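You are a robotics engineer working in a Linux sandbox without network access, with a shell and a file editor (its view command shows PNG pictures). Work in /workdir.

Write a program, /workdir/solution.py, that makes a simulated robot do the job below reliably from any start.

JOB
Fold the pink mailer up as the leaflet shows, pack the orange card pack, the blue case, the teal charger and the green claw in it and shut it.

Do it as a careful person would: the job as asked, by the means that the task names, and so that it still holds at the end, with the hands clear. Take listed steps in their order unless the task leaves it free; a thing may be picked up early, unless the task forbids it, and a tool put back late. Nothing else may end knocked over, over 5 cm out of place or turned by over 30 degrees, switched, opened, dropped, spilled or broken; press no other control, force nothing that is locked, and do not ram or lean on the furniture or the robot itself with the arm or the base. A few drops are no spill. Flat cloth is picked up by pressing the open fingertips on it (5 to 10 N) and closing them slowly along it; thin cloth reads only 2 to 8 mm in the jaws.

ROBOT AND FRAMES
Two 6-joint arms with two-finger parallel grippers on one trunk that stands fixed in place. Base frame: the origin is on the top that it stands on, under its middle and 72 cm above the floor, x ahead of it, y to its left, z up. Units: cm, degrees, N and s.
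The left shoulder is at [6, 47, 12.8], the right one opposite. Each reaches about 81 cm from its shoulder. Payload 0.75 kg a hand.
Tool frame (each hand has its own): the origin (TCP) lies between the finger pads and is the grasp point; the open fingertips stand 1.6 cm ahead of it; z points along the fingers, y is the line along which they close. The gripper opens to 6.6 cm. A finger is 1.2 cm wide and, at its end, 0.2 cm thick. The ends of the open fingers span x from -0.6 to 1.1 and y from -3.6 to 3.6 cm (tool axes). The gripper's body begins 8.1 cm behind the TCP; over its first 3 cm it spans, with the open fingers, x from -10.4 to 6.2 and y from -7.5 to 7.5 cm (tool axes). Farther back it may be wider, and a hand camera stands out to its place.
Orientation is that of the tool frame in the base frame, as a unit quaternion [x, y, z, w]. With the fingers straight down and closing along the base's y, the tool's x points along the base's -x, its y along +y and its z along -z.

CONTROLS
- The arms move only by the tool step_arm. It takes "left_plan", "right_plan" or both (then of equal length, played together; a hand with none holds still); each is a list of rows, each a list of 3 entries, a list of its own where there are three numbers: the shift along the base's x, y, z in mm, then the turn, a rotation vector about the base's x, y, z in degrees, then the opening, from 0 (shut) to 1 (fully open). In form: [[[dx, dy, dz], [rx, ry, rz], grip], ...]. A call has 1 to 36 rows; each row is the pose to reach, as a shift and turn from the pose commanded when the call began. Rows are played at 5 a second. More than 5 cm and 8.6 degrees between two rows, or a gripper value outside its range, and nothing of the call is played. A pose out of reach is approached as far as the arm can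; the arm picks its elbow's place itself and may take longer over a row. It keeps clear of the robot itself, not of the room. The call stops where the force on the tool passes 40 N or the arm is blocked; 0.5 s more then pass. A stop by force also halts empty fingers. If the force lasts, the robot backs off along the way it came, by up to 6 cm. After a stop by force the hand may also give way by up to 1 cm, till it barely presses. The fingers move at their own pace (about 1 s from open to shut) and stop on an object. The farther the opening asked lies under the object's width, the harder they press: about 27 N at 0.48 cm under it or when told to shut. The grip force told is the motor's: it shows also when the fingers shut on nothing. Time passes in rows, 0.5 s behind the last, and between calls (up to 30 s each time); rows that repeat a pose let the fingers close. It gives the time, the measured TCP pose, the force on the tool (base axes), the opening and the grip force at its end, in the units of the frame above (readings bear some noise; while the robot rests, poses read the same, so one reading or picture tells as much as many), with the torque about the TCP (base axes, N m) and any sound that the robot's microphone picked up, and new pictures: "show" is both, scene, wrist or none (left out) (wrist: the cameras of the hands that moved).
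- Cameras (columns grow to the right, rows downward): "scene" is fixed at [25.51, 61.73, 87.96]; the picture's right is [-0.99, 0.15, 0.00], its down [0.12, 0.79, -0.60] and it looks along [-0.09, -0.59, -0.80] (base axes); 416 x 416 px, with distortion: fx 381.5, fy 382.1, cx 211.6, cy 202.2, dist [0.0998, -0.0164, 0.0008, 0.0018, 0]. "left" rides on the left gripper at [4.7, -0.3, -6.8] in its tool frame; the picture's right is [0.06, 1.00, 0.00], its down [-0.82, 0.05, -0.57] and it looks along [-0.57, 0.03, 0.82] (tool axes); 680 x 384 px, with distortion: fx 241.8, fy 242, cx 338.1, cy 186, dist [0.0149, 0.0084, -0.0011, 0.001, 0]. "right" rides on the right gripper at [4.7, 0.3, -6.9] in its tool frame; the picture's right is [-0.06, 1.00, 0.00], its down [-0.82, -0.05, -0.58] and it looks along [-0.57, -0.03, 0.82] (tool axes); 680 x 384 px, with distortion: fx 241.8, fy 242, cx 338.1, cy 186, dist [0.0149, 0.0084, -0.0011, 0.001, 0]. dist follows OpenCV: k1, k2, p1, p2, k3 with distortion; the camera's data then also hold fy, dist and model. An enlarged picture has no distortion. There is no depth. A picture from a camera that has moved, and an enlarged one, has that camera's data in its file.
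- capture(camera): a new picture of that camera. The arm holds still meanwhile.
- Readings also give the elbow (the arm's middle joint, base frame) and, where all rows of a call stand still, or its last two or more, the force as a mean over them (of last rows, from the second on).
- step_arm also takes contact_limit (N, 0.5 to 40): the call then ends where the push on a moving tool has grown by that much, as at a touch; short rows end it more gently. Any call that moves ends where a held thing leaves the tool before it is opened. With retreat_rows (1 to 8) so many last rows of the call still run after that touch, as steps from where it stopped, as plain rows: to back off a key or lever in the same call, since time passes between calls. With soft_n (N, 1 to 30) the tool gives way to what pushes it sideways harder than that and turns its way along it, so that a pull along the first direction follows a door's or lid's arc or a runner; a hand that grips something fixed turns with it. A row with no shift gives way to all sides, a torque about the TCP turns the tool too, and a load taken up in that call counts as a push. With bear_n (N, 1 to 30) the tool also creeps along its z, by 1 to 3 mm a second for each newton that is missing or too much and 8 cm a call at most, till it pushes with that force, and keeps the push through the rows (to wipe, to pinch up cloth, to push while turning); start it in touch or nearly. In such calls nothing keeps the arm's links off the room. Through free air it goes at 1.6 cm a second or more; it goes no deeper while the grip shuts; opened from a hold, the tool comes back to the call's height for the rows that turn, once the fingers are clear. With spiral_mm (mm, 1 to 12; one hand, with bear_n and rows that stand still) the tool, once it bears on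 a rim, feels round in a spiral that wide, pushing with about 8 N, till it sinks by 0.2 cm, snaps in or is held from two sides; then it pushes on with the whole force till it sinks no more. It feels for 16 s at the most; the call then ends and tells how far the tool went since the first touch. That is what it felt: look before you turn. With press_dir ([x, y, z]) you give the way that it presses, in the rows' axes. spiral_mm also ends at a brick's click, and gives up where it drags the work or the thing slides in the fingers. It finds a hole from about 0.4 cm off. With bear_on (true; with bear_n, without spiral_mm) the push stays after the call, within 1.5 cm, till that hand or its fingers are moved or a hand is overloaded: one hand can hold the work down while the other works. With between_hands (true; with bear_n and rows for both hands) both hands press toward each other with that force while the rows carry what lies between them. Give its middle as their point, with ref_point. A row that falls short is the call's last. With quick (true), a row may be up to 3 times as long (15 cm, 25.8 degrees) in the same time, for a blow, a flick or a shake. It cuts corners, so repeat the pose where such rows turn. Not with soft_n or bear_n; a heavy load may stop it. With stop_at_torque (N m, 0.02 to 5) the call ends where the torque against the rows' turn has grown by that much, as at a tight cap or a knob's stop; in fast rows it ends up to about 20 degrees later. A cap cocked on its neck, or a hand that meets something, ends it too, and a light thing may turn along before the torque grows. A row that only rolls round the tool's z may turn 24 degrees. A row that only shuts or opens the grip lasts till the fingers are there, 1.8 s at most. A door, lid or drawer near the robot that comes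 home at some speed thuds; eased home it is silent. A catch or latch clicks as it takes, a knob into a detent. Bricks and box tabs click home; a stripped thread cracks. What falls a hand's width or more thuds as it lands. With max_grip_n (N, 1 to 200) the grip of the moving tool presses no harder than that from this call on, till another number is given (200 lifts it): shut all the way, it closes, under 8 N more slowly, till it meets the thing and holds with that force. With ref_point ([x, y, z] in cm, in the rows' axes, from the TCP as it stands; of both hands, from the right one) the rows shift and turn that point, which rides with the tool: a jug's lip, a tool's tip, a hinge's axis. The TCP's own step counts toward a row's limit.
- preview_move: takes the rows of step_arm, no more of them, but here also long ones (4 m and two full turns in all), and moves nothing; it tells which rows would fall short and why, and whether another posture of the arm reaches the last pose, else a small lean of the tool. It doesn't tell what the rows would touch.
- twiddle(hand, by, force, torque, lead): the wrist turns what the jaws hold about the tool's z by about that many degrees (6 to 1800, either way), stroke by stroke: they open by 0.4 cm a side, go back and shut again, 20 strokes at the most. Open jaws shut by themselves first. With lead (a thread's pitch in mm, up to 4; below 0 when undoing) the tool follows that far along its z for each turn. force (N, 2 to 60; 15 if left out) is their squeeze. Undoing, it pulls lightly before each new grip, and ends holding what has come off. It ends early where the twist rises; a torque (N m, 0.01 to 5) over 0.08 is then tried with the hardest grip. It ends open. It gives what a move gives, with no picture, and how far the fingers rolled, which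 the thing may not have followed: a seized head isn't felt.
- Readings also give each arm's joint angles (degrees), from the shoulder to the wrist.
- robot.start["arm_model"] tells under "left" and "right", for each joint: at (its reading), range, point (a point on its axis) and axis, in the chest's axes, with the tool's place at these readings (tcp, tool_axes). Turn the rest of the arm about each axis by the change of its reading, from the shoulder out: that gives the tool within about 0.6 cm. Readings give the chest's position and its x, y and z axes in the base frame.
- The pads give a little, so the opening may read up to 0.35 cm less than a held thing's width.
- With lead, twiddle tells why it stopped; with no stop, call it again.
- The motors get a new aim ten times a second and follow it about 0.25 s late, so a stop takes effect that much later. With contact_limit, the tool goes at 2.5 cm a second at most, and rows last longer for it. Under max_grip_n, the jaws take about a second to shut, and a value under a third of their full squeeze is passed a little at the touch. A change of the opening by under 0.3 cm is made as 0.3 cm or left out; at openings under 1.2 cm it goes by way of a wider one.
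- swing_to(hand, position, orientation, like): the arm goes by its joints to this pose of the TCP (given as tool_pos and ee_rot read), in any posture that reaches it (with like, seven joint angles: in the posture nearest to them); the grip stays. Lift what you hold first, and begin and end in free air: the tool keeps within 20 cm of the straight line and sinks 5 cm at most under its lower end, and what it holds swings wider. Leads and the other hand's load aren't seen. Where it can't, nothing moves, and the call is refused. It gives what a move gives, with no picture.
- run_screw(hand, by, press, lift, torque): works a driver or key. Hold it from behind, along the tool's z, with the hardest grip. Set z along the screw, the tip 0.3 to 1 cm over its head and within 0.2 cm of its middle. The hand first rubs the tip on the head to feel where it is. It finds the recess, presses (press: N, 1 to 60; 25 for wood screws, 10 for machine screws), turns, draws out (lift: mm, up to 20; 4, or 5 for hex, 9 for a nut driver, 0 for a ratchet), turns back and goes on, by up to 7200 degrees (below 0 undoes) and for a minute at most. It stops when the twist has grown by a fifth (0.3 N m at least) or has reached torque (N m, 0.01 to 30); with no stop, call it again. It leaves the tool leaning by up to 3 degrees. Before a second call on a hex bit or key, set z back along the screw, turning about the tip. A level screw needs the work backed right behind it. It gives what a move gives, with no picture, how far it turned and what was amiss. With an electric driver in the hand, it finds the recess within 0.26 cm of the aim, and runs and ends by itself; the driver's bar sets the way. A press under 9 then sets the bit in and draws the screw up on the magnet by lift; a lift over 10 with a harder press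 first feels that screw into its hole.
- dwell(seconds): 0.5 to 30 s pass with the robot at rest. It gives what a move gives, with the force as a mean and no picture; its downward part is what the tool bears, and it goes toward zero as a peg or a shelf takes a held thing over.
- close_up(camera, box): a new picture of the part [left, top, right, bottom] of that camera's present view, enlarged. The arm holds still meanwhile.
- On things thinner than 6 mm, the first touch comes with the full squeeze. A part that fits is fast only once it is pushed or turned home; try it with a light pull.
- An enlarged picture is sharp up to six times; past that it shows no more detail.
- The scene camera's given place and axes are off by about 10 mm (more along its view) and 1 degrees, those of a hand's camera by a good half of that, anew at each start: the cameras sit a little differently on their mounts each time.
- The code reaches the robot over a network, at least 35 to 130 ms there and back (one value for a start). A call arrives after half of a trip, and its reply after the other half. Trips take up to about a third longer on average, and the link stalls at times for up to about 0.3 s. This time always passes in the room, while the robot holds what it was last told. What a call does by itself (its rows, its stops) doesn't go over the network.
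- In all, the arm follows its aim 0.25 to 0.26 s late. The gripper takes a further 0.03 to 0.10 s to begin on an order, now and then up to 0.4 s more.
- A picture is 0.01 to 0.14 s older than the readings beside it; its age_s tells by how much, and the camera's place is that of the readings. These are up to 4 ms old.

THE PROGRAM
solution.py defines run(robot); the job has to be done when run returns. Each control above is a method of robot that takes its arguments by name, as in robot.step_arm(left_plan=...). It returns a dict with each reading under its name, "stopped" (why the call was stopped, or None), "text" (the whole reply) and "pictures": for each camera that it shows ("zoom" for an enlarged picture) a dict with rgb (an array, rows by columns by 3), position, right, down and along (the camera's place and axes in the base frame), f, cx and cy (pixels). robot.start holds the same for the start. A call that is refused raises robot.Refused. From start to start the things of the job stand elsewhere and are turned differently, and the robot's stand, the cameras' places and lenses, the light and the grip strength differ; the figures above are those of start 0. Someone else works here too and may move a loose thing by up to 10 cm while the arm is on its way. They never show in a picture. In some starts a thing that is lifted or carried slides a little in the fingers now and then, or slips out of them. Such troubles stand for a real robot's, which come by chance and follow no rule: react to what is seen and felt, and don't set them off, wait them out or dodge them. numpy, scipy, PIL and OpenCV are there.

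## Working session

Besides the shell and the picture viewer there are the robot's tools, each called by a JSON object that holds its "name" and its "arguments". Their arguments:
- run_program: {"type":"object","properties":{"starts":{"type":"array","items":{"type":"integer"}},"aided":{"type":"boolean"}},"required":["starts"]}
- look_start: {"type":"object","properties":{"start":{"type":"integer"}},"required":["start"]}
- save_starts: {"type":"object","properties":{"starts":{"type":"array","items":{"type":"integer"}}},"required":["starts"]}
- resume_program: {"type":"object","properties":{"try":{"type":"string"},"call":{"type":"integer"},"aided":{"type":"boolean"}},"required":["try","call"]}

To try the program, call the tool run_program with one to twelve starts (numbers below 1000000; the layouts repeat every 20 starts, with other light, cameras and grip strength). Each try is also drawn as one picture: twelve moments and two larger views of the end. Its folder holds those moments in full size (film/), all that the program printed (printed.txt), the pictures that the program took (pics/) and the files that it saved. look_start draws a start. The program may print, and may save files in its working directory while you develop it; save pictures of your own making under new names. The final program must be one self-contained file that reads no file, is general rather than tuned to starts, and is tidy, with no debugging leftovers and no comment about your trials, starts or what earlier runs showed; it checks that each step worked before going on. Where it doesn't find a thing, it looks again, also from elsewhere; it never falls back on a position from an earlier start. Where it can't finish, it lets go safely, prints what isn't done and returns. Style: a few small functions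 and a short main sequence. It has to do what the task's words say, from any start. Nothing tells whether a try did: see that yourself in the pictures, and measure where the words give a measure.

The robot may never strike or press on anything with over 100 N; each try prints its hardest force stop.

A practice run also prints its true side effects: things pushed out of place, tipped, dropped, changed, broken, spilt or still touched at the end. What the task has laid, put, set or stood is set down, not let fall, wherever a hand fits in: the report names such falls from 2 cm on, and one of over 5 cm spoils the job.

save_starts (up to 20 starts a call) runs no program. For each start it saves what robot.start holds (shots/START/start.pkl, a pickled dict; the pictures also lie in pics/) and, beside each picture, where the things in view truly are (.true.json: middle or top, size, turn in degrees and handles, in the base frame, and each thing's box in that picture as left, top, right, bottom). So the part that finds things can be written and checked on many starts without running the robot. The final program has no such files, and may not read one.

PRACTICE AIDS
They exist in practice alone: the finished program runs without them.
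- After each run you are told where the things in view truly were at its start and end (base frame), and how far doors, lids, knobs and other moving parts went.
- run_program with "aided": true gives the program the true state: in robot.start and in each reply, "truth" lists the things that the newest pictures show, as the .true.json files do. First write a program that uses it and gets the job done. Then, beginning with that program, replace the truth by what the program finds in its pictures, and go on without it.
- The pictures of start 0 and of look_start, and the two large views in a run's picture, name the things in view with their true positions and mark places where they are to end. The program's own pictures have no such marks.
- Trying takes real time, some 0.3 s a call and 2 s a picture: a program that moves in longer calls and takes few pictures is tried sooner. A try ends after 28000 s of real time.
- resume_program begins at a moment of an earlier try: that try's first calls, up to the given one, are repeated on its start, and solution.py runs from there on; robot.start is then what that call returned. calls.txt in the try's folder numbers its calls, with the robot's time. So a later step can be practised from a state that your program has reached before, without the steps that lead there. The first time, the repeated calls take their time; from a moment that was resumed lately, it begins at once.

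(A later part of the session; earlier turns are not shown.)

{"name": "run_program", "arguments": {"starts": [159,179,154,144,149,156,145,158,140,142,143,146], "aided": true}}

```text
start 159: the program ran to its end; ended at 1960 s after 751 calls; force stops 2, the hardest at 40 N; side effects: none; picture: runs/050_start159/film.png
truly, at the start (base frame, cm): pink mailer middle [12.6, -27.7, 0.2], turned 59.0 degrees; orange card pack middle [12.7, 21.9, 1.6], turned 50.0 degrees; pink mailer inside top [12.2, -27.5, 0.3], turned 59.0 degrees; blue case middle [19.2, 16.2, 1.6], turned 40.0 degrees; teal charger middle [29.8, 5.9, 1.7], turned 126.0 degrees; green claw middle [24.0, 10.5, 2.4], turned 54.0 degrees; small work board middle [21.0, 13.9, 0.3], turned 46.0 degrees; pink mailer right front ear middle [27.8, -21.1, 0.2], turned to -0.0 degrees (shut 90.0, open 0.0); pink mailer right inner wall middle [23.3, -9.8, 0.2], turned to 0.0 degrees (shut 90.0, open 0.0); pink mailer front wall middle [21.0, -32.7, 0.2], turned to 0.0 degrees (shut 90.0, open 0.0); pink mailer right wall top middle [21.6, -12.7, 0.2], turned to 0.0 degrees (shut 90.0, open 0.0); pink mailer right outer wall middle [19.8, -15.7, 0.2], turned to 0.0 degrees (shut 90.0, open 0.0); pink mailer right back ear middle [11.2, -11.2, 0.2], turned to 0.0 degrees (shut 90.0, open 0.0); pink mailer left front ear middle [14.0, -44.2, 0.2], turned to -0.0 degrees (shut 90.0, open 0.0); pink mailer back wall middle [4.2, -22.7, 0.2], turned to -0.0 degrees (shut 90.0, open 0.0); pink mailer right lid wing middle [2.0, -7.3, 0.2], turned to 0.0 degrees (shut 90.0, open 0.0)
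truly, at the end (base frame, cm): pink mailer middle [18.2, -17.9, 3.8], turned -135.0 degrees; orange card pack middle [12.7, 22.0, 1.6], turned 50.0 degrees; pink mailer inside top [18.5, -18.2, 3.7], turned -135.0 degrees; blue case middle [19.2, 16.3, 1.6], turned 40.0 degrees; teal charger middle [29.7, 6.0, 1.7], turned 126.0 degrees; green claw middle [23.9, 10.6, 2.4], turned 54.0 degrees; pink mailer right lid wing middle [22.8, -39.4, 0.4], turned to 1.1 degrees (shut 90.0, open 0.0); pink mailer tuck flap middle [37.7, -37.2, -1.0], turned to -0.6 degrees (shut 90.0, open 0.0); pink mailer lid middle [31.1, -30.7, 0.4], turned to -18.4 degrees (shut 90.0, open 0.0); pink mailer right back ear middle [16.4, -31.1, 3.7], turned to 87.3 degrees (shut 90.0, open 0.0); pink mailer back wall middle [24.4, -24.0, 0.7], turned to 43.4 degrees (shut 90.0, open 0.0); pink mailer right front ear middle [9.8, -24.3, 8.6], turned to 89.9 degrees (shut 90.0, open 0.0); pink mailer left lid wing middle [39.8, -22.3, 0.3], turned to 0.5 degrees (shut 90.0, open 0.0); pink mailer right outer wall middle [8.4, -27.8, 3.9], turned to 0.6 degrees (shut 90.0, open 0.0); pink mailer right wall top middle [5.9, -30.3, 3.9], turned to 0.4 degrees (shut 90.0, open 0.0); pink mailer left back ear middle [31.3, -16.1, 3.6], turned to 90.0 degrees (shut 90.0, open 0.0)
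truly, parts that move: pink mailer right front ear turns from 90 (shut) to 0 (open) degrees: -0 at the start, -27.9 to 152 on the way, 89.9 at the end; pink mailer right inner wall turns from 90 (shut) to 0 (open) degrees: 0 at the start, 0 to 0.2 on the way, -0 at the end; pink mailer front wall turns from 90 (shut) to 0 (open) degrees: 0 at the start, 0 to 147.1 on the way, 86.6 at the end; pink mailer right wall top turns from 90 (shut) to 0 (open) degrees: 0 at the start, -0.1 to 0.5 on the way, 0.4 at the end; pink mailer right outer wall turns from 90 (shut) to 0 (open) degrees: 0 at the start, 0 to 2.9 on the way, 0.6 at the end; pink mailer right back ear turns from 90 (shut) to 0 (open) degrees: 0 at the start, 0 to 155.2 on the way, 87.3 at the end; pink mailer left front ear turns from 90 (shut) to 0 (open) degrees: -0 at the start, -27.9 to 148.2 on the way, 87.7 at the end; pink mailer back wall turns from 90 (shut) to 0 (open) degrees: -0 at the start, -0 to 92 on the way, 43.4 at the end
Stopped: locking a side did not work. Not done: fold the mailer, pack the orange card pack, pack the blue case, pack the teal charger, pack the green claw, shut the mailer.

start 179: the program ran to its end; ended at 2065 s after 799 calls; force stops 1, the hardest at 40 N; side effects: none; picture: runs/050_start179/film.png
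truly, at the start (base frame, cm): pink mailer middle [12.6, -27.7, 0.2], turned 59.0 degrees; orange card pack middle [12.7, 21.9, 1.6], turned 50.0 degrees; pink mailer inside top [12.2, -27.5, 0.3], turned 59.0 degrees; blue case middle [19.2, 16.2, 1.6], turned 40.0 degrees; teal charger middle [29.8, 5.9, 1.7], turned 126.0 degrees; green claw middle [24.0, 10.5, 2.4], turned 54.0 degrees; small work board middle [21.0, 13.9, 0.3], turned 46.0 degrees; pink mailer right front ear middle [27.8, -21.1, 0.2], turned to -0.0 degrees (shut 90.0, open 0.0); pink mailer right inner wall middle [23.3, -9.8, 0.2], turned to 0.0 degrees (shut 90.0, open 0.0); pink mailer front wall middle [21.0, -32.7, 0.2], turned to 0.0 degrees (shut 90.0, open 0.0); pink mailer right wall top middle [21.6, -12.7, 0.2], turned to 0.0 degrees (shut 90.0, open 0.0); pink mailer right outer wall middle [19.8, -15.7, 0.2], turned to 0.0 degrees (shut 90.0, open 0.0); pink mailer right back ear middle [11.2, -11.2, 0.2], turned to 0.0 degrees (shut 90.0, open 0.0); pink mailer left front ear middle [14.0, -44.2, 0.2], turned to -0.0 degrees (shut 90.0, open 0.0); pink mailer right lid wing middle [2.0, -7.3, 0.2], turned to 0.0 degrees (shut 90.0, open 0.0); pink mailer back wall middle [4.2, -22.7, 0.2], turned to -0.0 degrees (shut 90.0, open 0.0)
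truly, at the end (base frame, cm): pink mailer inside top [29.9, -17.5, 0.3], turned 44.0 degrees; pink mailer left wall top middle [22.6, -25.1, 6.5], turned to 84.6 degrees (shut 90.0, open 0.0); pink mailer left lid wing middle [23.3, -24.5, 3.9], turned to 91.2 degrees (shut 90.0, open 0.0); pink mailer left outer wall middle [22.4, -25.3, 3.3], turned to 89.6 degrees (shut 90.0, open 0.0); pink mailer left inner wall middle [22.9, -24.8, 3.4], turned to 94.7 degrees (shut 90.0, open 0.0); pink mailer front wall middle [34.8, -22.6, 3.3], turned to 89.2 degrees (shut 90.0, open 0.0); pink mailer tuck flap middle [34.6, -22.3, 3.2], turned to 88.8 degrees (shut 90.0, open 0.0); pink mailer lid middle [30.1, -17.7, 6.2], turned to 90.8 degrees (shut 90.0, open 0.0); pink mailer back wall middle [25.6, -13.0, 3.3], turned to 91.2 degrees (shut 90.0, open 0.0); pink mailer right wall top middle [37.7, -10.4, 6.5], turned to 88.7 degrees (shut 90.0, open 0.0); pink mailer right lid wing middle [37.1, -11.0, 3.9], turned to 90.4 degrees (shut 90.0, open 0.0); pink mailer right inner wall middle [37.4, -10.7, 3.4], turned to 90.6 degrees (shut 90.0, open 0.0); small work board middle [21.0, 13.9, 0.3], turned 46.0 degrees; pink mailer right outer wall middle [37.9, -10.2, 3.3], turned to 89.6 degrees (shut 90.0, open 0.0)
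truly, parts that move: pink mailer right front ear turns from 90 (shut) to 0 (open) degrees: -0 at the start, -30.1 to 153.4 on the way, 89.6 at the end; pink mailer right inner wall turns from 90 (shut) to 0 (open) degrees: 0 at the start, 0 to 111.8 on the way, 90.6 at the end; pink mailer front wall turns from 90 (shut) to 0 (open) degrees: 0 at the start, 0 to 147.7 on the way, 89.2 at the end; pink mailer right wall top turns from 90 (shut) to 0 (open) degrees: 0 at the start, -0.1 to 98.2 on the way, 88.7 at the end; pink mailer right outer wall turns from 90 (shut) to 0 (open) degrees: 0 at the start, -0.1 to 90 on the way, 89.6 at the end; pink mailer right back ear turns from 90 (shut) to 0 (open) degrees: 0 at the start, 0 to 154.7 on the way, 89.6 at the end; pink mailer left front ear turns from 90 (shut) to 0 (open) degrees: -0 at the start, -30.1 to 147.9 on the way, 89.6 at the end; pink mailer right lid wing turns from 90 (shut) to 0 (open) degrees: 0 at the start, 0 to 157.3 on the way, 90.4 at the end

start 154: the program ran to its end; ended at 2090 s after 816 calls; force stops 0; side effects: none; picture: runs/050_start154/film.png
truly, at the start (base frame, cm): pink mailer middle [13.9, -18.8, 0.2], turned 49.0 degrees; orange card pack middle [31.8, 14.1, 1.6], turned 49.0 degrees; pink mailer inside top [13.6, -18.5, 0.3], turned 49.0 degrees; blue case middle [38.2, 8.3, 1.6], turned 39.0 degrees; teal charger middle [48.5, -2.2, 1.7], turned 125.0 degrees; green claw middle [42.8, 2.5, 2.4], turned 53.0 degrees; small work board middle [40.0, 6.0, 0.3], turned 45.0 degrees; pink mailer right inner wall middle [27.6, -3.0, 0.2], turned to 0.0 degrees (shut 90.0, open 0.0); pink mailer right wall top middle [25.3, -5.6, 0.2], turned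 to 0.0 degrees (shut 90.0, open 0.0); pink mailer right outer wall middle [23.0, -8.2, 0.2], turned to 0.0 degrees (shut 90.0, open 0.0); pink mailer right front ear middle [30.0, -15.0, 0.2], turned to -0.0 degrees (shut 90.0, open 0.0); pink mailer right back ear middle [15.4, -2.3, 0.2], turned to 0.0 degrees (shut 90.0, open 0.0); pink mailer front wall middle [21.2, -25.2, 0.2], turned to 0.0 degrees (shut 90.0, open 0.0); pink mailer right lid wing middle [6.9, 3.1, 0.2], turned to 0.0 degrees (shut 90.0, open 0.0); pink mailer back wall middle [6.4, -12.4, 0.2], turned to -0.0 degrees (shut 90.0, open 0.0); pink mailer left front ear middle [12.3, -35.3, 0.2], turned to -0.0 degrees (shut 90.0, open 0.0)
truly, at the end (base frame, cm): pink mailer middle [30.7, -20.5, 0.2], turned 41.0 degrees; pink mailer inside top [30.4, -20.2, 0.3], turned 41.0 degrees; pink mailer left wall top middle [22.8, -27.5, 6.5], turned to 89.6 degrees (shut 90.0, open 0.0); pink mailer front wall middle [35.1, -25.6, 3.3], turned to 89.2 degrees (shut 90.0, open 0.0); pink mailer left lid wing middle [23.5, -26.9, 3.9], turned to 92.6 degrees (shut 90.0, open 0.0); pink mailer tuck flap middle [34.9, -25.3, 3.2], turned to 88.8 degrees (shut 90.0, open 0.0); pink mailer left outer wall middle [22.6, -27.7, 3.3], turned to 89.6 degrees (shut 90.0, open 0.0); pink mailer left inner wall middle [23.1, -27.3, 3.4], turned to 89.8 degrees (shut 90.0, open 0.0); pink mailer lid middle [30.7, -20.5, 6.2], turned to 90.8 degrees (shut 90.0, open 0.0); pink mailer right wall top middle [38.6, -13.6, 6.4], turned to 91.7 degrees (shut 90.0, open 0.0); pink mailer back wall middle [26.3, -15.6, 3.3], turned to 91.2 degrees (shut 90.0, open 0.0); pink mailer right lid wing middle [37.9, -14.2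, 3.9], turned to 91.9 degrees (shut 90.0, open 0.0); pink mailer right inner wall middle [38.3, -13.8, 3.3], turned to 87.6 degrees (shut 90.0, open 0.0); pink mailer right outer wall middle [38.8, -13.4, 3.3], turned to 89.6 degrees (shut 90.0, open 0.0)
truly, parts that move: pink mailer right inner wall turns from 90 (shut) to 0 (open) degrees: 0 at the start, 0 to 111.5 on the way, 87.6 at the end; pink mailer right wall top turns from 90 (shut) to 0 (open) degrees: 0 at the start, -0.3 to 99.2 on the way, 91.7 at the end; pink mailer right outer wall turns from 90 (shut) to 0 (open) degrees: 0 at the start, 0 to 90.4 on the way, 89.6 at the end; pink mailer right front ear turns from 90 (shut) to 0 (open) degrees: -0 at the start, -27.9 to 154.5 on the way, 89.6 at the end; pink mailer right back ear turns from 90 (shut) to 0 (open) degrees: 0 at the start, 0 to 148.6 on the way, 89.6 at the end; pink mailer front wall turns from 90 (shut) to 0 (open) degrees: 0 at the start, 0 to 146.8 on the way, 89.2 at the end; pink mailer right lid wing turns from 90 (shut) to 0 (open) degrees: 0 at the start, 0 to 157.2 on the way, 91.9 at the end; pink mailer back wall turns from 90 (shut) to 0 (open) degrees: -0 at the start, -0.1 to 91.2 on the way, 91.2 at the end

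start 144: the program ran to its end; ended at 1995 s after 756 calls; force stops 0; side effects: none; picture: runs/050_start144/film.png
truly, at the start (base frame, cm): pink mailer middle [17.2, -26.0, 0.2], turned 48.0 degrees; orange card pack middle [31.8, 14.1, 1.6], turned 49.0 degrees; pink mailer inside top [16.9, -25.8, 0.3], turned 48.0 degrees; blue case middle [38.2, 8.3, 1.6], turned 39.0 degrees; teal charger middle [48.5, -2.2, 1.7], turned 125.0 degrees; green claw middle [42.8, 2.5, 2.4], turned 53.0 degrees; small work board middle [40.0, 6.0, 0.3], turned 45.0 degrees; pink mailer right inner wall middle [31.3, -10.5, 0.2], turned to 0.0 degrees (shut 90.0, open 0.0); pink mailer right front ear middle [33.5, -22.5, 0.2], turned to -0.0 degrees (shut 90.0, open 0.0); pink mailer right outer wall middle [26.6, -15.6, 0.2], turned to 0.0 degrees (shut 90.0, open 0.0); pink mailer right wall top middle [29.0, -13.1, 0.2], turned to 0.0 degrees (shut 90.0, open 0.0); pink mailer right back ear middle [19.1, -9.5, 0.2], turned to 0.0 degrees (shut 90.0, open 0.0); pink mailer front wall middle [24.5, -32.6, 0.2], turned to 0.0 degrees (shut 90.0, open 0.0); pink mailer back wall middle [10.0, -19.4, 0.2], turned to -0.0 degrees (shut 90.0, open 0.0); pink mailer left front ear middle [15.4, -42.5, 0.2], turned to -0.0 degrees (shut 90.0, open 0.0); pink mailer left outer wall middle [7.8, -36.4, 0.2], turned to 0.0 degrees (shut 90.0, open 0.0)
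truly, at the end (base frame, cm): pink mailer middle [31.0, -19.5, 0.2], turned 45.0 degrees; pink mailer inside top [30.7, -19.2, 0.3], turned 45.0 degrees; pink mailer left front ear middle [26.2, -29.6, 3.2], turned to 89.6 degrees (shut 90.0, open 0.0); pink mailer left wall top middle [23.6, -27.0, 6.5], turned to 87.9 degrees (shut 90.0, open 0.0); pink mailer left lid wing middle [24.2, -26.4, 3.9], turned to 89.1 degrees (shut 90.0, open 0.0); pink mailer left outer wall middle [23.3, -27.2, 3.3], turned to 89.6 degrees (shut 90.0, open 0.0); pink mailer left inner wall middle [23.8, -26.7, 3.4], turned to 91.4 degrees (shut 90.0, open 0.0); pink mailer front wall middle [35.7, -24.2, 3.3], turned to 89.2 degrees (shut 90.0, open 0.0); pink mailer tuck flap middle [35.5, -24.0, 3.2], turned to 88.8 degrees (shut 90.0, open 0.0); pink mailer lid middle [31.0, -19.5, 6.2], turned to 90.8 degrees (shut 90.0, open 0.0); pink mailer back wall middle [26.3, -14.9, 3.3], turned to 91.2 degrees (shut 90.0, open 0.0); pink mailer right wall top middle [38.4, -12.0, 6.5], turned to 89.0 degrees (shut 90.0, open 0.0); pink mailer right lid wing middle [37.8, -12.7, 3.9], turned to 91.9 degrees (shut 90.0, open 0.0); pink mailer right inner wall middle [38.2, -12.3, 3.4], turned to 90.3 degrees (shut 90.0, open 0.0); pink mailer right outer wall middle [38.7, -11.8, 3.3], turned to 89.6 degrees (shut 90.0, open 0.0)
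truly, parts that move: pink mailer right inner wall turns from 90 (shut) to 0 (open) degrees: 0 at the start, 0 to 111.3 on the way, 90.3 at the end; pink mailer right front ear turns from 90 (shut) to 0 (open) degrees: -0 at the start, -27.9 to 156.8 on the way, 89.6 at the end; pink mailer right outer wall turns from 90 (shut) to 0 (open) degrees: 0 at the start, -0.1 to 90.1 on the way, 89.6 at the end; pink mailer right wall top turns from 90 (shut) to 0 (open) degrees: 0 at the start, -0.1 to 94.9 on the way, 89 at the end; pink mailer right back ear turns from 90 (shut) to 0 (open) degrees: 0 at the start, 0 to 151.8 on the way, 89.6 at the end; pink mailer front wall turns from 90 (shut) to 0 (open) degrees: 0 at the start, 0 to 146.5 on the way, 89.2 at the end; pink mailer back wall turns from 90 (shut) to 0 (open) degrees: -0 at the start, -0.1 to 91.2 on the way, 91.2 at the end; pink mailer left front ear turns from 90 (shut) to 0 (open) degrees: -0 at the start, -27.9 to 148.8 on the way, 89.6 at the end

start 149: the program ran to its end; ended at 1942 s after 749 calls; force stops 0; side effects: none; picture: runs/050_start149/film.png
truly, at the start (base frame, cm): pink mailer middle [14.2, -24.0, 0.2], turned 58.0 degrees; orange card pack middle [31.8, 14.1, 1.6], turned 49.0 degrees; pink mailer inside top [13.9, -23.8, 0.3], turned 58.0 degrees; blue case middle [38.2, 8.3, 1.6], turned 39.0 degrees; teal charger middle [48.5, -2.2, 1.7], turned 125.0 degrees; green claw middle [42.8, 2.5, 2.4], turned 53.0 degrees; small work board middle [40.0, 6.0, 0.3], turned 45.0 degrees; pink mailer right inner wall middle [25.3, -6.2, 0.2], turned to 0.0 degrees (shut 90.0, open 0.0); pink mailer right wall top middle [23.5, -9.1, 0.2], turned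 to 0.0 degrees (shut 90.0, open 0.0); pink mailer right outer wall middle [21.6, -12.1, 0.2], turned to 0.0 degrees (shut 90.0, open 0.0); pink mailer front wall middle [22.5, -29.1, 0.2], turned to 0.0 degrees (shut 90.0, open 0.0); pink mailer right front ear middle [29.6, -17.6, 0.2], turned to -0.0 degrees (shut 90.0, open 0.0); pink mailer right back ear middle [13.2, -7.4, 0.2], turned to 0.0 degrees (shut 90.0, open 0.0); pink mailer left front ear middle [15.3, -40.5, 0.2], turned to -0.0 degrees (shut 90.0, open 0.0); pink mailer right lid wing middle [4.0, -3.4, 0.2], turned to 0.0 degrees (shut 90.0, open 0.0); pink mailer left outer wall middle [6.8, -35.9, 0.2], turned to 0.0 degrees (shut 90.0, open 0.0)
truly, at the end (base frame, cm): pink mailer middle [27.8, -18.6, 0.2], turned 29.0 degrees; pink mailer front wall middle [31.1, -24.4, 3.3], turned to 89.2 degrees (shut 90.0, open 0.0); pink mailer tuck flap middle [30.9, -24.1, 3.2], turned to 88.8 degrees (shut 90.0, open 0.0); pink mailer left wall top middle [18.6, -23.7, 6.5], turned to 87.8 degrees (shut 90.0, open 0.0); pink mailer left lid wing middle [19.4, -23.3, 3.9], turned to 89.7 degrees (shut 90.0, open 0.0); pink mailer lid middle [27.8, -18.5, 6.2], turned to 90.8 degrees (shut 90.0, open 0.0); pink mailer left inner wall middle [19.0, -23.5, 3.4], turned to 91.5 degrees (shut 90.0, open 0.0); pink mailer left outer wall middle [18.4, -23.9, 3.3], turned to 89.6 degrees (shut 90.0, open 0.0); pink mailer right wall top middle [37.0, -13.4, 6.5], turned to 89.6 degrees (shut 90.0, open 0.0); pink mailer right lid wing middle [36.3, -13.8, 3.9], turned to 89.1 degrees (shut 90.0, open 0.0); pink mailer right inner wall middle [36.7, -13.6, 3.4], turned to 89.7 degrees (shut 90.0, open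 0.0); pink mailer right outer wall middle [37.3, -13.2, 3.3], turned to 89.6 degrees (shut 90.0, open 0.0); pink mailer back wall middle [24.6, -12.8, 3.3], turned to 91.2 degrees (shut 90.0, open 0.0)
truly, parts that move: pink mailer right inner wall turns from 90 (shut) to 0 (open) degrees: 0 at the start, 0 to 111.1 on the way, 89.7 at the end; pink mailer right wall top turns from 90 (shut) to 0 (open) degrees: 0 at the start, -0.2 to 97.7 on the way, 89.6 at the end; pink mailer right outer wall turns from 90 (shut) to 0 (open) degrees: 0 at the start, 0 to 90 on the way, 89.6 at the end; pink mailer front wall turns from 90 (shut) to 0 (open) degrees: 0 at the start, 0 to 147 on the way, 89.2 at the end; pink mailer right front ear turns from 90 (shut) to 0 (open) degrees: -0 at the start, -27.9 to 152.8 on the way, 89.6 at the end; pink mailer right back ear turns from 90 (shut) to 0 (open) degrees: 0 at the start, 0 to 149.7 on the way, 89.6 at the end; pink mailer left front ear turns from 90 (shut) to 0 (open) degrees: -0 at the start, -27.9 to 147.5 on the way, 89.6 at the end; pink mailer right lid wing turns from 90 (shut) to 0 (open) degrees: 0 at the start, 0 to 159 on the way, 89.1 at the end

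start 156: the program ran to its end; ended at 2188 s after 826 calls; force stops 0; side effects: none; picture: runs/050_start156/film.png
truly, at the start (base frame, cm): pink mailer middle [15.1, -21.4, 0.2], turned 37.0 degrees; orange card pack middle [31.8, 14.1, 1.6], turned 49.0 degrees; pink mailer inside top [14.9, -21.1, 0.3], turned 37.0 degrees; blue case middle [38.2, 8.3, 1.6], turned 39.0 degrees; teal charger middle [48.5, -2.2, 1.7], turned 125.0 degrees; green claw middle [42.8, 2.5, 2.4], turned 53.0 degrees; small work board middle [40.0, 6.0, 0.3], turned 45.0 degrees; pink mailer right front ear middle [31.7, -20.9, 0.2], turned to -0.0 degrees (shut 90.0, open 0.0); pink mailer right wall top middle [29.0, -10.8, 0.2], turned to 0.0 degrees (shut 90.0, open 0.0); pink mailer right inner wall middle [31.8, -8.7, 0.2], turned to 0.0 degrees (shut 90.0, open 0.0); pink mailer right outer wall middle [26.3, -12.9, 0.2], turned to 0.0 degrees (shut 90.0, open 0.0); pink mailer front wall middle [21.1, -29.2, 0.2], turned to 0.0 degrees (shut 90.0, open 0.0); pink mailer right back ear middle [20.0, -5.5, 0.2], turned to 0.0 degrees (shut 90.0, open 0.0); pink mailer right lid wing middle [12.8, 1.5, 0.2], turned to 0.0 degrees (shut 90.0, open 0.0); pink mailer back wall middle [9.2, -13.6, 0.2], turned to -0.0 degrees (shut 90.0, open 0.0); pink mailer left front ear middle [10.3, -37.3, 0.2], turned to -0.0 degrees (shut 90.0, open 0.0)
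truly, at the end (base frame, cm): pink mailer middle [29.9, -20.9, 0.2], turned 43.0 degrees; pink mailer left wall top middle [22.2, -28.0, 6.5], turned to 88.1 degrees (shut 90.0, open 0.0); pink mailer front wall middle [34.5, -25.8, 3.3], turned to 89.2 degrees (shut 90.0, open 0.0); pink mailer left lid wing middle [22.9, -27.5, 3.9], turned to 90.4 degrees (shut 90.0, open 0.0); pink mailer tuck flap middle [34.3, -25.6, 3.2], turned to 88.8 degrees (shut 90.0, open 0.0); pink mailer left outer wall middle [22.0, -28.3, 3.3], turned to 89.6 degrees (shut 90.0, open 0.0); pink mailer left inner wall middle [22.5, -27.8, 3.4], turned to 91.2 degrees (shut 90.0, open 0.0); pink mailer lid middle [29.9, -20.9, 6.2], turned to 90.8 degrees (shut 90.0, open 0.0); pink mailer right wall top middle [37.6, -13.7, 6.5], turned to 90.4 degrees (shut 90.0, open 0.0); pink mailer back wall middle [25.4, -16.0, 3.3], turned to 91.2 degrees (shut 90.0, open 0.0); pink mailer right lid wing middle [37.0, -14.4, 3.9], turned to 93.6 degrees (shut 90.0, open 0.0); pink mailer right inner wall middle [37.4, -14.0, 3.3], turned to 89.0 degrees (shut 90.0, open 0.0); pink mailer right outer wall middle [37.9, -13.5, 3.3], turned to 89.6 degrees (shut 90.0, open 0.0)
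truly, parts that move: pink mailer right front ear turns from 90 (shut) to 0 (open) degrees: -0 at the start, -30.2 to 157.9 on the way, 89.6 at the end; pink mailer right wall top turns from 90 (shut) to 0 (open) degrees: 0 at the start, -0.3 to 98.4 on the way, 90.4 at the end; pink mailer right inner wall turns from 90 (shut) to 0 (open) degrees: 0 at the start, 0 to 109.9 on the way, 89 at the end; pink mailer right outer wall turns from 90 (shut) to 0 (open) degrees: 0 at the start, 0 to 90.3 on the way, 89.6 at the end; pink mailer front wall turns from 90 (shut) to 0 (open) degrees: 0 at the start, 0 to 147.6 on the way, 89.2 at the end; pink mailer right back ear turns from 90 (shut) to 0 (open) degrees: 0 at the start, 0 to 151.2 on the way, 89.6 at the end; pink mailer right lid wing turns from 90 (shut) to 0 (open) degrees: 0 at the start, 0 to 159.4 on the way, 93.6 at the end; pink mailer back wall turns from 90 (shut) to 0 (open) degrees: -0 at the start, -0.1 to 91.2 on the way, 91.2 at the end

start 145: the program ran to its end; ended at 1838 s after 730 calls; force stops 0; side effects: none; picture: runs/050_start145/film.png
truly, at the start (base frame, cm): pink mailer middle [17.8, -19.4, 0.2], turned 64.0 degrees; orange card pack middle [32.4, 13.5, 1.6], turned 47.0 degrees; blue case middle [38.6, 7.4, 1.6], turned 37.0 degrees; teal charger middle [48.5, -3.4, 1.7], turned 123.0 degrees; green claw middle [42.9, 1.5, 2.4], turned 51.0 degrees; small work board middle [40.2, 5.1, 0.3], turned 43.0 degrees; pink mailer right inner wall middle [26.8, -0.5, 0.2], turned to 0.0 degrees (shut 90.0, open 0.0); pink mailer right wall top middle [25.4, -3.6, 0.2], turned to 0.0 degrees (shut 90.0, open 0.0); pink mailer front wall middle [26.7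, -23.6, 0.2], turned to 0.0 degrees (shut 90.0, open 0.0); pink mailer right outer wall middle [23.9, -6.8, 0.2], turned to 0.0 degrees (shut 90.0, open 0.0); pink mailer right front ear middle [32.4, -11.4, 0.2], turned to -0.0 degrees (shut 90.0, open 0.0); pink mailer right back ear middle [14.9, -3.1, 0.2], turned to 0.0 degrees (shut 90.0, open 0.0); pink mailer left front ear middle [20.8, -35.7, 0.2], turned to -0.0 degrees (shut 90.0, open 0.0); pink mailer left outer wall middle [11.8, -32.0, 0.2], turned to 0.0 degrees (shut 90.0, open 0.0); pink mailer back wall middle [9.0, -15.2, 0.2], turned to -0.0 degrees (shut 90.0, open 0.0); pink mailer left wall top middle [10.3, -35.2, 0.2], turned to 0.0 degrees (shut 90.0, open 0.0)
truly, at the end (base frame, cm): pink mailer middle [31.0, -20.2, 0.2], turned 46.0 degrees; pink mailer inside top [30.7, -19.9, 0.3], turned 46.0 degrees; pink mailer left wall top middle [23.7, -27.8, 6.5], turned to 89.7 degrees (shut 90.0, open 0.0); pink mailer left lid wing middle [24.3, -27.3, 3.9], turned to 89.1 degrees (shut 90.0, open 0.0); pink mailer left outer wall middle [23.5, -28.0, 3.3], turned to 89.6 degrees (shut 90.0, open 0.0); pink mailer left inner wall middle [24.0, -27.5, 3.4], turned to 89.7 degrees (shut 90.0, open 0.0); pink mailer front wall middle [35.8, -24.8, 3.3], turned to 89.2 degrees (shut 90.0, open 0.0); pink mailer tuck flap middle [35.6, -24.6, 3.2], turned to 88.8 degrees (shut 90.0, open 0.0); pink mailer lid middle [31.0, -20.2, 6.2], turned to 90.8 degrees (shut 90.0, open 0.0); pink mailer back wall middle [26.2, -15.6, 3.3], turned to 91.2 degrees (shut 90.0, open 0.0); pink mailer right front ear middle [40.9, -15.1, 3.2], turned to 89.6 degrees (shut 90.0, open 0.0); pink mailer right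 wall top middle [38.2, -12.6, 6.4], turned to 91.0 degrees (shut 90.0, open 0.0); pink mailer right lid wing middle [37.7, -13.2, 3.9], turned to 90.4 degrees (shut 90.0, open 0.0); pink mailer right inner wall middle [38.0, -12.8, 3.3], turned to 88.4 degrees (shut 90.0, open 0.0); pink mailer right outer wall middle [38.5, -12.3, 3.3], turned to 89.6 degrees (shut 90.0, open 0.0)
truly, parts that move: pink mailer right inner wall turns from 90 (shut) to 0 (open) degrees: 0 at the start, 0 to 108.5 on the way, 88.4 at the end; pink mailer right wall top turns from 90 (shut) to 0 (open) degrees: 0 at the start, -0.2 to 98.9 on the way, 91 at the end; pink mailer front wall turns from 90 (shut) to 0 (open) degrees: 0 at the start, 0 to 147.5 on the way, 89.2 at the end; pink mailer right outer wall turns from 90 (shut) to 0 (open) degrees: 0 at the start, -0.1 to 90.3 on the way, 89.6 at the end; pink mailer right front ear turns from 90 (shut) to 0 (open) degrees: -0 at the start, -29.6 to 155.3 on the way, 89.6 at the end; pink mailer right back ear turns from 90 (shut) to 0 (open) degrees: 0 at the start, 0 to 152.2 on the way, 89.6 at the end; pink mailer left front ear turns from 90 (shut) to 0 (open) degrees: -0 at the start, -29.6 to 144.9 on the way, 89.6 at the end; pink mailer left outer wall turns from 90 (shut) to 0 (open) degrees: 0 at the start, 0 to 90.4 on the way, 89.6 at the end

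start 158: the program ran to its end; ended at 1882 s after 726 calls; force stops 1, the hardest at 43 N; side effects: none; picture: runs/050_start158/film.png
truly, at the start (base frame, cm): pink mailer middle [24.3, -20.1, 0.2], turned 20.0 degrees; orange card pack middle [32.1, 18.3, 1.6], turned 59.0 degrees; pink mailer inside top [24.2, -19.7, 0.3], turned 20.0 degrees; blue case middle [39.4, 13.6, 1.6], turned 49.0 degrees; teal charger middle [51.3, 4.9, 1.7], turned 135.0 degrees; green claw middle [44.9, 8.6, 2.4], turned 63.0 degrees; pink mailer right front ear middle [40.3, -24.6, 0.2], turned to -0.0 degrees (shut 90.0, open 0.0); pink mailer right outer wall middle [37.5, -15.3, 0.2], turned to 0.0 degrees (shut 90.0, open 0.0); pink mailer right wall top middle [40.8, -14.1, 0.2], turned to 0.0 degrees (shut 90.0, open 0.0); pink mailer front wall middle [27.7, -29.3, 0.2], turned to 0.0 degrees (shut 90.0, open 0.0); pink mailer right inner wall middle [44.0, -12.9, 0.2], turned to 0.0 degrees (shut 90.0, open 0.0); small work board middle [41.5, 11.6, 0.3], turned 55.0 degrees; pink mailer right back ear middle [33.7, -6.4, 0.2], turned to 0.0 degrees (shut 90.0, open 0.0); pink mailer right lid wing middle [29.0, 2.5, 0.2], turned to 0.0 degrees (shut 90.0, open 0.0); pink mailer back wall middle [21.0, -10.8, 0.2], turned to -0.0 degrees (shut 90.0, open 0.0); pink mailer tuck flap middle [14.5, 6.9, 0.2], turned to -0.0 degrees (shut 90.0, open 0.0)
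truly, at the end (base frame, cm): pink mailer left front ear middle [27.5, -25.2, 3.2], turned to 89.6 degrees (shut 90.0, open 0.0); pink mailer left wall top middle [24.6, -22.8, 6.5], turned to 88.3 degrees (shut 90.0, open 0.0); pink mailer left outer wall middle [24.4, -23.1, 3.3], turned to 89.6 degrees (shut 90.0, open 0.0); pink mailer left lid wing middle [25.3, -22.1, 3.9], turned to 94.6 degrees (shut 90.0, open 0.0); pink mailer left inner wall middle [24.9, -22.5, 3.4], turned to 91.0 degrees (shut 90.0, open 0.0); pink mailer front wall middle [36.5, -19.1, 3.3], turned to 89.2 degrees (shut 90.0, open 0.0); pink mailer tuck flap middle [36.3, -18.9, 3.2], turned to 88.8 degrees (shut 90.0, open 0.0); pink mailer lid middle [31.4, -14.7, 6.2], turned to 90.8 degrees (shut 90.0, open 0.0); pink mailer back wall middle [26.4, -10.5, 3.3], turned to 91.2 degrees (shut 90.0, open 0.0); small work board middle [41.5, 11.6, 0.3], turned 55.0 degrees; pink mailer right wall top middle [38.2, -6.7, 6.5], turned to 89.6 degrees (shut 90.0, open 0.0)
truly, parts that move: pink mailer right front ear turns from 90 (shut) to 0 (open) degrees: -0 at the start, -25.1 to 156.9 on the way, 89.6 at the end; pink mailer right outer wall turns from 90 (shut) to 0 (open) degrees: 0 at the start, 0 to 90 on the way, 89.6 at the end; pink mailer right wall top turns from 90 (shut) to 0 (open) degrees: 0 at the start, 0 to 92.9 on the way, 89.6 at the end; pink mailer front wall turns from 90 (shut) to 0 (open) degrees: 0 at the start, 0 to 145.5 on the way, 89.2 at the end; pink mailer right inner wall turns from 90 (shut) to 0 (open) degrees: 0 at the start, 0 to 110 on the way, 89.7 at the end; pink mailer right back ear turns from 90 (shut) to 0 (open) degrees: 0 at the start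, 0 to 151.1 on the way, 89.6 at the end; pink mailer right lid wing turns from 90 (shut) to 0 (open) degrees: 0 at the start, 0 to 153.4 on the way, 89.1 at the end; pink mailer back wall turns from 90 (shut) to 0 (open) degrees: -0 at the start, -0.1 to 91.2 on the way, 91.2 at the end

start 140: the program ran to its end; ended at 1717 s after 697 calls; force stops 0; side effects: none; picture: runs/050_start140/film.png
truly, at the start (base frame, cm): pink mailer middle [19.2, -2.0, 0.2], turned 53.0 degrees; orange card pack middle [7.5, 32.5, 1.6], turned 94.0 degrees; pink mailer inside top [18.9, -1.8, 0.3], turned 53.0 degrees; blue case middle [16.1, 32.9, 1.6], turned 84.0 degrees; teal charger middle [30.9, 32.7, 1.7], turned 170.0 degrees; green claw middle [23.5, 32.0, 2.4], turned 98.0 degrees; small work board middle [19.0, 32.5, 0.3], turned 90.0 degrees; pink mailer right inner wall middle [31.9, 14.6, 0.2], turned to 0.0 degrees (shut 90.0, open 0.0); pink mailer right lid wing middle [11.0, 19.4, 0.2], turned to 0.0 degrees (shut 90.0, open 0.0); pink mailer right back ear middle [19.7, 14.5, 0.2], turned to 0.0 degrees (shut 90.0, open 0.0); pink mailer right wall top middle [29.9, 11.9, 0.2], turned to 0.0 degrees (shut 90.0, open 0.0); pink mailer left front ear middle [18.7, -18.6, 0.2], turned to -0.0 degrees (shut 90.0, open 0.0); pink mailer right outer wall middle [27.7, 9.1, 0.2], turned to 0.0 degrees (shut 90.0, open 0.0)
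truly, at the end (base frame, cm): small work board middle [19.0, 32.5, 0.3], turned 90.0 degrees; pink mailer right front ear middle [28.3, 12.5, 3.2], turned to 89.6 degrees (shut 90.0, open 0.0); pink mailer right wall top middle [24.9, 10.9, 6.5], turned to 89.7 degrees (shut 90.0, open 0.0); pink mailer left wall top middle [33.8, -8.1, 6.5], turned to 86.2 degrees (shut 90.0, open 0.0); pink mailer right outer wall middle [24.8, 11.3, 3.3], turned to 89.6 degrees (shut 90.0, open 0.0); pink mailer right inner wall middle [25.1, 10.6, 3.4], turned to 89.6 degrees (shut 90.0, open 0.0); pink mailer right lid wing middle [25.3, 10.3, 3.9], turned to 89.1 degrees (shut 90.0, open 0.0); pink mailer left outer wall middle [33.9, -8.4, 3.3], turned to 89.6 degrees (shut 90.0, open 0.0); pink mailer left inner wall middle [33.6, -7.8, 3.4], turned to 93.2 degrees (shut 90.0, open 0.0); pink mailer left lid wing middle [33.5, -7.4, 3.9], turned to 90.1 degrees (shut 90.0, open 0.0)
truly, parts that move: pink mailer right inner wall turns from 90 (shut) to 0 (open) degrees: 0 at the start, 0 to 109.4 on the way, 89.6 at the end; pink mailer right lid wing turns from 90 (shut) to 0 (open) degrees: 0 at the start, 0 to 154.9 on the way, 89.1 at the end; pink mailer right back ear turns from 90 (shut) to 0 (open) degrees: 0 at the start, 0 to 152.3 on the way, 89.6 at the end; pink mailer right wall top turns from 90 (shut) to 0 (open) degrees: 0 at the start, 0 to 98.9 on the way, 89.7 at the end; pink mailer left front ear turns from 90 (shut) to 0 (open) degrees: -0 at the start, -28.6 to 150 on the way, 89.6 at the end; pink mailer right outer wall turns from 90 (shut) to 0 (open) degrees: 0 at the start, 0 to 90.4 on the way, 89.6 at the end; pink mailer back wall turns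 from 90 (shut) to 0 (open) degrees: -0 at the start, -0.1 to 91.2 on the way, 91.2 at the end; pink mailer front wall turns from 90 (shut) to 0 (open) degrees: 0 at the start, 0 to 147.2 on the way, 89.2 at the end

start 142: the program ran to its end; ended at 1907 s after 803 calls; force stops 3, the hardest at 40 N; side effects: none; picture: runs/050_start142/film.png
truly, at the start (base frame, cm): pink mailer middle [18.8, -7.7, 0.2], turned 117.0 degrees; orange card pack middle [2.5, 27.5, 1.6], turned 94.0 degrees; pink mailer inside top [18.4, -7.9, 0.3], turned 117.0 degrees; blue case middle [11.2, 27.9, 1.6], turned 84.0 degrees; teal charger middle [25.9, 27.7, 1.7], turned 170.0 degrees; green claw middle [18.5, 27.0, 2.4], turned 98.0 degrees; pink mailer front wall middle [27.5, -3.3, 0.2], turned to 0.0 degrees (shut 90.0, open 0.0); pink mailer right front ear middle [21.3, 8.7, 0.2], turned to -0.0 degrees (shut 90.0, open 0.0); pink mailer left front ear middle [33.5, -15.4, 0.2], turned to -0.0 degrees (shut 90.0, open 0.0); pink mailer right outer wall middle [12.4, 4.7, 0.2], turned to 0.0 degrees (shut 90.0, open 0.0); pink mailer left outer wall middle [25.1, -20.2, 0.2], turned to 0.0 degrees (shut 90.0, open 0.0); pink mailer right inner wall middle [9.3, 10.9, 0.2], turned to 0.0 degrees (shut 90.0, open 0.0); pink mailer back wall middle [10.0, -12.2, 0.2], turned to -0.0 degrees (shut 90.0, open 0.0); pink mailer left wall top middle [26.7, -23.3, 0.2], turned to 0.0 degrees (shut 90.0, open 0.0); small work board middle [14.0, 27.5, 0.3], turned 90.0 degrees; pink mailer left inner wall middle [28.2, -26.4, 0.2], turned to 0.0 degrees (shut 90.0, open 0.0)
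truly, at the end (base frame, cm): pink mailer middle [24.0, -24.5, 0.2], turned 0.0 degrees; pink mailer front wall middle [24.0, -31.2, 3.3], turned to 89.3 degrees (shut 90.0, open 0.0); pink mailer tuck flap middle [24.0, -30.9, 3.2], turned to 88.7 degrees (shut 90.0, open 0.0); pink mailer right front ear middle [34.5, -28.2, 3.2], turned to 89.6 degrees (shut 90.0, open 0.0); pink mailer right wall top middle [34.6, -24.6, 6.5], turned to 85.3 degrees (shut 90.0, open 0.0); pink mailer lid middle [24.0, -24.4, 6.2], turned to 90.9 degrees (shut 90.0, open 0.0); pink mailer right lid wing middle [33.8, -24.6, 3.9], turned to 89.2 degrees (shut 90.0, open 0.0); pink mailer right inner wall middle [34.2, -24.6, 3.4], turned to 94.1 degrees (shut 90.0, open 0.0); pink mailer right outer wall middle [34.9, -24.6, 3.3], turned to 89.6 degrees (shut 90.0, open 0.0); pink mailer left wall top middle [13.5, -24.4, 6.5], turned to 88.6 degrees (shut 90.0, open 0.0); pink mailer left lid wing middle [14.4, -24.4, 3.9], turned to 90.7 degrees (shut 90.0, open 0.0); pink mailer left inner wall middle [13.9, -24.4, 3.4], turned to 90.8 degrees (shut 90.0, open 0.0); small work board middle [14.0, 27.5, 0.3], turned 90.0 degrees; pink mailer left outer wall middle [13.2, -24.4, 3.3], turned to 89.6 degrees (shut 90.0, open 0.0); pink mailer back wall middle [24.1, -17.9, 3.3], turned to 91.1 degrees (shut 90.0, open 0.0)
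truly, parts that move: pink mailer front wall turns from 90 (shut) to 0 (open) degrees: 0 at the start, 0 to 145.8 on the way, 89.3 at the end; pink mailer right front ear turns from 90 (shut) to 0 (open) degrees: -0 at the start, -25.8 to 156.8 on the way, 89.6 at the end; pink mailer left front ear turns from 90 (shut) to 0 (open) degrees: -0 at the start, -25.8 to 148.3 on the way, 89.6 at the end; pink mailer right outer wall turns from 90 (shut) to 0 (open) degrees: 0 at the start, -0.1 to 90 on the way, 89.6 at the end; pink mailer left outer wall turns from 90 (shut) to 0 (open) degrees: 0 at the start, 0 to 90.1 on the way, 89.6 at the end; pink mailer right inner wall turns from 90 (shut) to 0 (open) degrees: 0 at the start, 0 to 111.2 on the way, 94.1 at the end; pink mailer back wall turns from 90 (shut) to 0 (open) degrees: -0 at the start, -0.1 to 91.4 on the way, 91.1 at the end; pink mailer left wall top turns from 90 (shut) to 0 (open) degrees: 0 at the start, 0 to 94.3 on the way, 88.6 at the end

start 143: the program ran to its end; ended at 2166 s after 878 calls; force stops 8, the hardest at 54 N; side effects: none; picture: runs/050_start143/film.png
truly, at the start (base frame, cm): pink mailer middle [18.5, -7.8, 0.2], turned 113.0 degrees; orange card pack middle [2.5, 27.5, 1.6], turned 94.0 degrees; pink mailer inside top [18.2, -7.9, 0.3], turned 113.0 degrees; blue case middle [11.1, 27.9, 1.6], turned 84.0 degrees; teal charger middle [25.9, 27.7, 1.7], turned 170.0 degrees; green claw middle [18.5, 27.0, 2.4], turned 98.0 degrees; pink mailer left inner wall middle [26.7, -27.0, 0.2], turned to 0.0 degrees (shut 90.0, open 0.0); pink mailer left wall top middle [25.4, -23.8, 0.2], turned to 0.0 degrees (shut 90.0, open 0.0); small work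 board middle [14.0, 27.5, 0.3], turned 90.0 degrees; pink mailer left outer wall middle [24.0, -20.6, 0.2], turned to 0.0 degrees (shut 90.0, open 0.0); pink mailer left front ear middle [32.7, -16.4, 0.2], turned to -0.0 degrees (shut 90.0, open 0.0); pink mailer left back ear middle [14.9, -24.0, 0.2], turned to 0.0 degrees (shut 90.0, open 0.0); pink mailer left lid wing middle [5.2, -26.5, 0.2], turned to 0.0 degrees (shut 90.0, open 0.0)
truly, at the end (base frame, cm): pink mailer middle [22.5, -17.6, 0.2], turned 28.0 degrees; pink mailer front wall middle [25.6, -23.6, 3.3], turned to 89.2 degrees (shut 90.0, open 0.0); pink mailer tuck flap middle [25.5, -23.3, 3.2], turned to 88.8 degrees (shut 90.0, open 0.0); pink mailer left wall top middle [13.2, -22.6, 6.5], turned to 89.9 degrees (shut 90.0, open 0.0); small work board middle [14.0, 27.5, 0.3], turned 90.0 degrees; pink mailer lid middle [22.5, -17.6, 6.2], turned to 90.8 degrees (shut 90.0, open 0.0); pink mailer left lid wing middle [13.9, -22.2, 3.9], turned to 89.2 degrees (shut 90.0, open 0.0); pink mailer left inner wall middle [13.5, -22.4, 3.4], turned to 89.5 degrees (shut 90.0, open 0.0); pink mailer left outer wall middle [12.9, -22.7, 3.3], turned to 89.6 degrees (shut 90.0, open 0.0); pink mailer right wall top middle [31.8, -12.7, 6.5], turned to 83.5 degrees (shut 90.0, open 0.0); pink mailer right lid wing middle [31.1, -13.1, 3.9], turned to 89.1 degrees (shut 90.0, open 0.0); pink mailer right inner wall middle [31.5, -12.9, 3.4], turned to 95.8 degrees (shut 90.0, open 0.0); pink mailer right outer wall middle [32.1, -12.6, 3.3], turned to 89.6 degrees (shut 90.0, open 0.0); pink mailer back wall middle [19.4, -11.8, 3.3], turned to 91.2 degrees (shut 90.0, open 0.0)
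truly, parts that move: pink mailer left inner wall turns from 90 (shut) to 0 (open) degrees: 0 at the start, 0 to 109.8 on the way, 89.5 at the end; pink mailer left wall top turns from 90 (shut) to 0 (open) degrees: 0 at the start, -0.1 to 98.5 on the way, 89.9 at the end; pink mailer left outer wall turns from 90 (shut) to 0 (open) degrees: 0 at the start, 0 to 90 on the way, 89.6 at the end; pink mailer left front ear turns from 90 (shut) to 0 (open) degrees: -0 at the start, -25.3 to 149.2 on the way, 89.6 at the end; pink mailer left back ear turns from 90 (shut) to 0 (open) degrees: 0 at the start, 0 to 152.2 on the way, 89.6 at the end; pink mailer left lid wing turns from 90 (shut) to 0 (open) degrees: 0 at the start, 0 to 151.8 on the way, 89.2 at the end; pink mailer front wall turns from 90 (shut) to 0 (open) degrees: 0 at the start, 0 to 145.7 on the way, 89.2 at the end; pink mailer right front ear turns from 90 (shut) to 0 (open) degrees: -0 at the start, -25.3 to 151.4 on the way, 89.6 at the end

start 146: the program ran to its end; ended at 2004 s after 795 calls; force stops 2, the hardest at 50 N; side effects: none; picture: runs/050_start146/film.png
truly, at the start (base frame, cm): pink mailer middle [20.0, -19.4, 0.2], turned 7.0 degrees; orange card pack middle [35.4, 17.7, 1.6], turned 49.0 degrees; pink mailer inside top [20.0, -19.0, 0.3], turned 7.0 degrees; blue case middle [41.7, 11.8, 1.6], turned 39.0 degrees; teal charger middle [52.0, 1.3, 1.7], turned 125.0 degrees; green claw middle [46.3, 6.0, 2.4], turned 53.0 degrees; small work board middle [43.5, 9.5, 0.3], turned 45.0 degrees; pink mailer right lid wing middle [29.6, 1.6, 0.2], turned to 0.0 degrees (shut 90.0, open 0.0); pink mailer tuck flap middle [16.5, 9.2, 0.2], turned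 to -0.0 degrees (shut 90.0, open 0.0); pink mailer right outer wall middle [33.9, -17.7, 0.2], turned to 0.0 degrees (shut 90.0, open 0.0); pink mailer lid middle [17.7, -0.1, 0.2], turned to 0.0 degrees (shut 90.0, open 0.0); pink mailer right back ear middle [32.2, -8.1, 0.2], turned to 0.0 degrees (shut 90.0, open 0.0); pink mailer right wall top middle [37.4, -17.2, 0.2], turned to 0.0 degrees (shut 90.0, open 0.0); pink mailer right front ear middle [34.6, -27.3, 0.2], turned to -0.0 degrees (shut 90.0, open 0.0); pink mailer right inner wall middle [40.8, -16.8, 0.2], turned to 0.0 degrees (shut 90.0, open 0.0); pink mailer back wall middle [18.8, -9.6, 0.2], turned to -0.0 degrees (shut 90.0, open 0.0)
truly, at the end (base frame, cm): pink mailer inside top [32.4, -13.8, 0.3], turned 52.0 degrees; pink mailer left wall top middle [26.2, -22.3, 6.5], turned to 86.4 degrees (shut 90.0, open 0.0); pink mailer left outer wall middle [26.0, -22.6, 3.3], turned to 89.6 degrees (shut 90.0, open 0.0); pink mailer left lid wing middle [26.8, -21.7, 3.9], turned to 91.8 degrees (shut 90.0, open 0.0); pink mailer left inner wall middle [26.5, -22.0, 3.4], turned to 93.0 degrees (shut 90.0, open 0.0); pink mailer front wall middle [38.0, -18.2, 3.3], turned to 89.2 degrees (shut 90.0, open 0.0); pink mailer tuck flap middle [37.8, -18.0, 3.2], turned to 88.8 degrees (shut 90.0, open 0.0); pink mailer lid middle [32.7, -14.0, 6.2], turned to 90.8 degrees (shut 90.0, open 0.0); pink mailer back wall middle [27.5, -10.0, 3.3], turned to 91.2 degrees (shut 90.0, open 0.0)
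truly, parts that move: pink mailer right lid wing turns from 90 (shut) to 0 (open) degrees: 0 at the start, 0 to 154.2 on the way, 90.1 at the end; pink mailer tuck flap turns from 90 (shut) to 0 (open) degrees: -0 at the start, -0.6 to 115.6 on the way, 88.8 at the end; pink mailer right outer wall turns from 90 (shut) to 0 (open) degrees: 0 at the start, 0 to 90.4 on the way, 89.6 at the end; pink mailer lid turns from 90 (shut) to 0 (open) degrees: 0 at the start, -0.9 to 90.8 on the way, 90.8 at the end; pink mailer right back ear turns from 90 (shut) to 0 (open) degrees: 0 at the start, 0 to 150 on the way, 89.6 at the end; pink mailer right wall top turns from 90 (shut) to 0 (open) degrees: 0 at the start, -0.1 to 99 on the way, 87 at the end; pink mailer right front ear turns from 90 (shut) to 0 (open) degrees: -0 at the start, -27.9 to 154.5 on the way, 89.6 at the end; pink mailer right inner wall turns from 90 (shut) to 0 (open) degrees: 0 at the start, -0.1 to 107.6 on the way, 92.3 at the end
```

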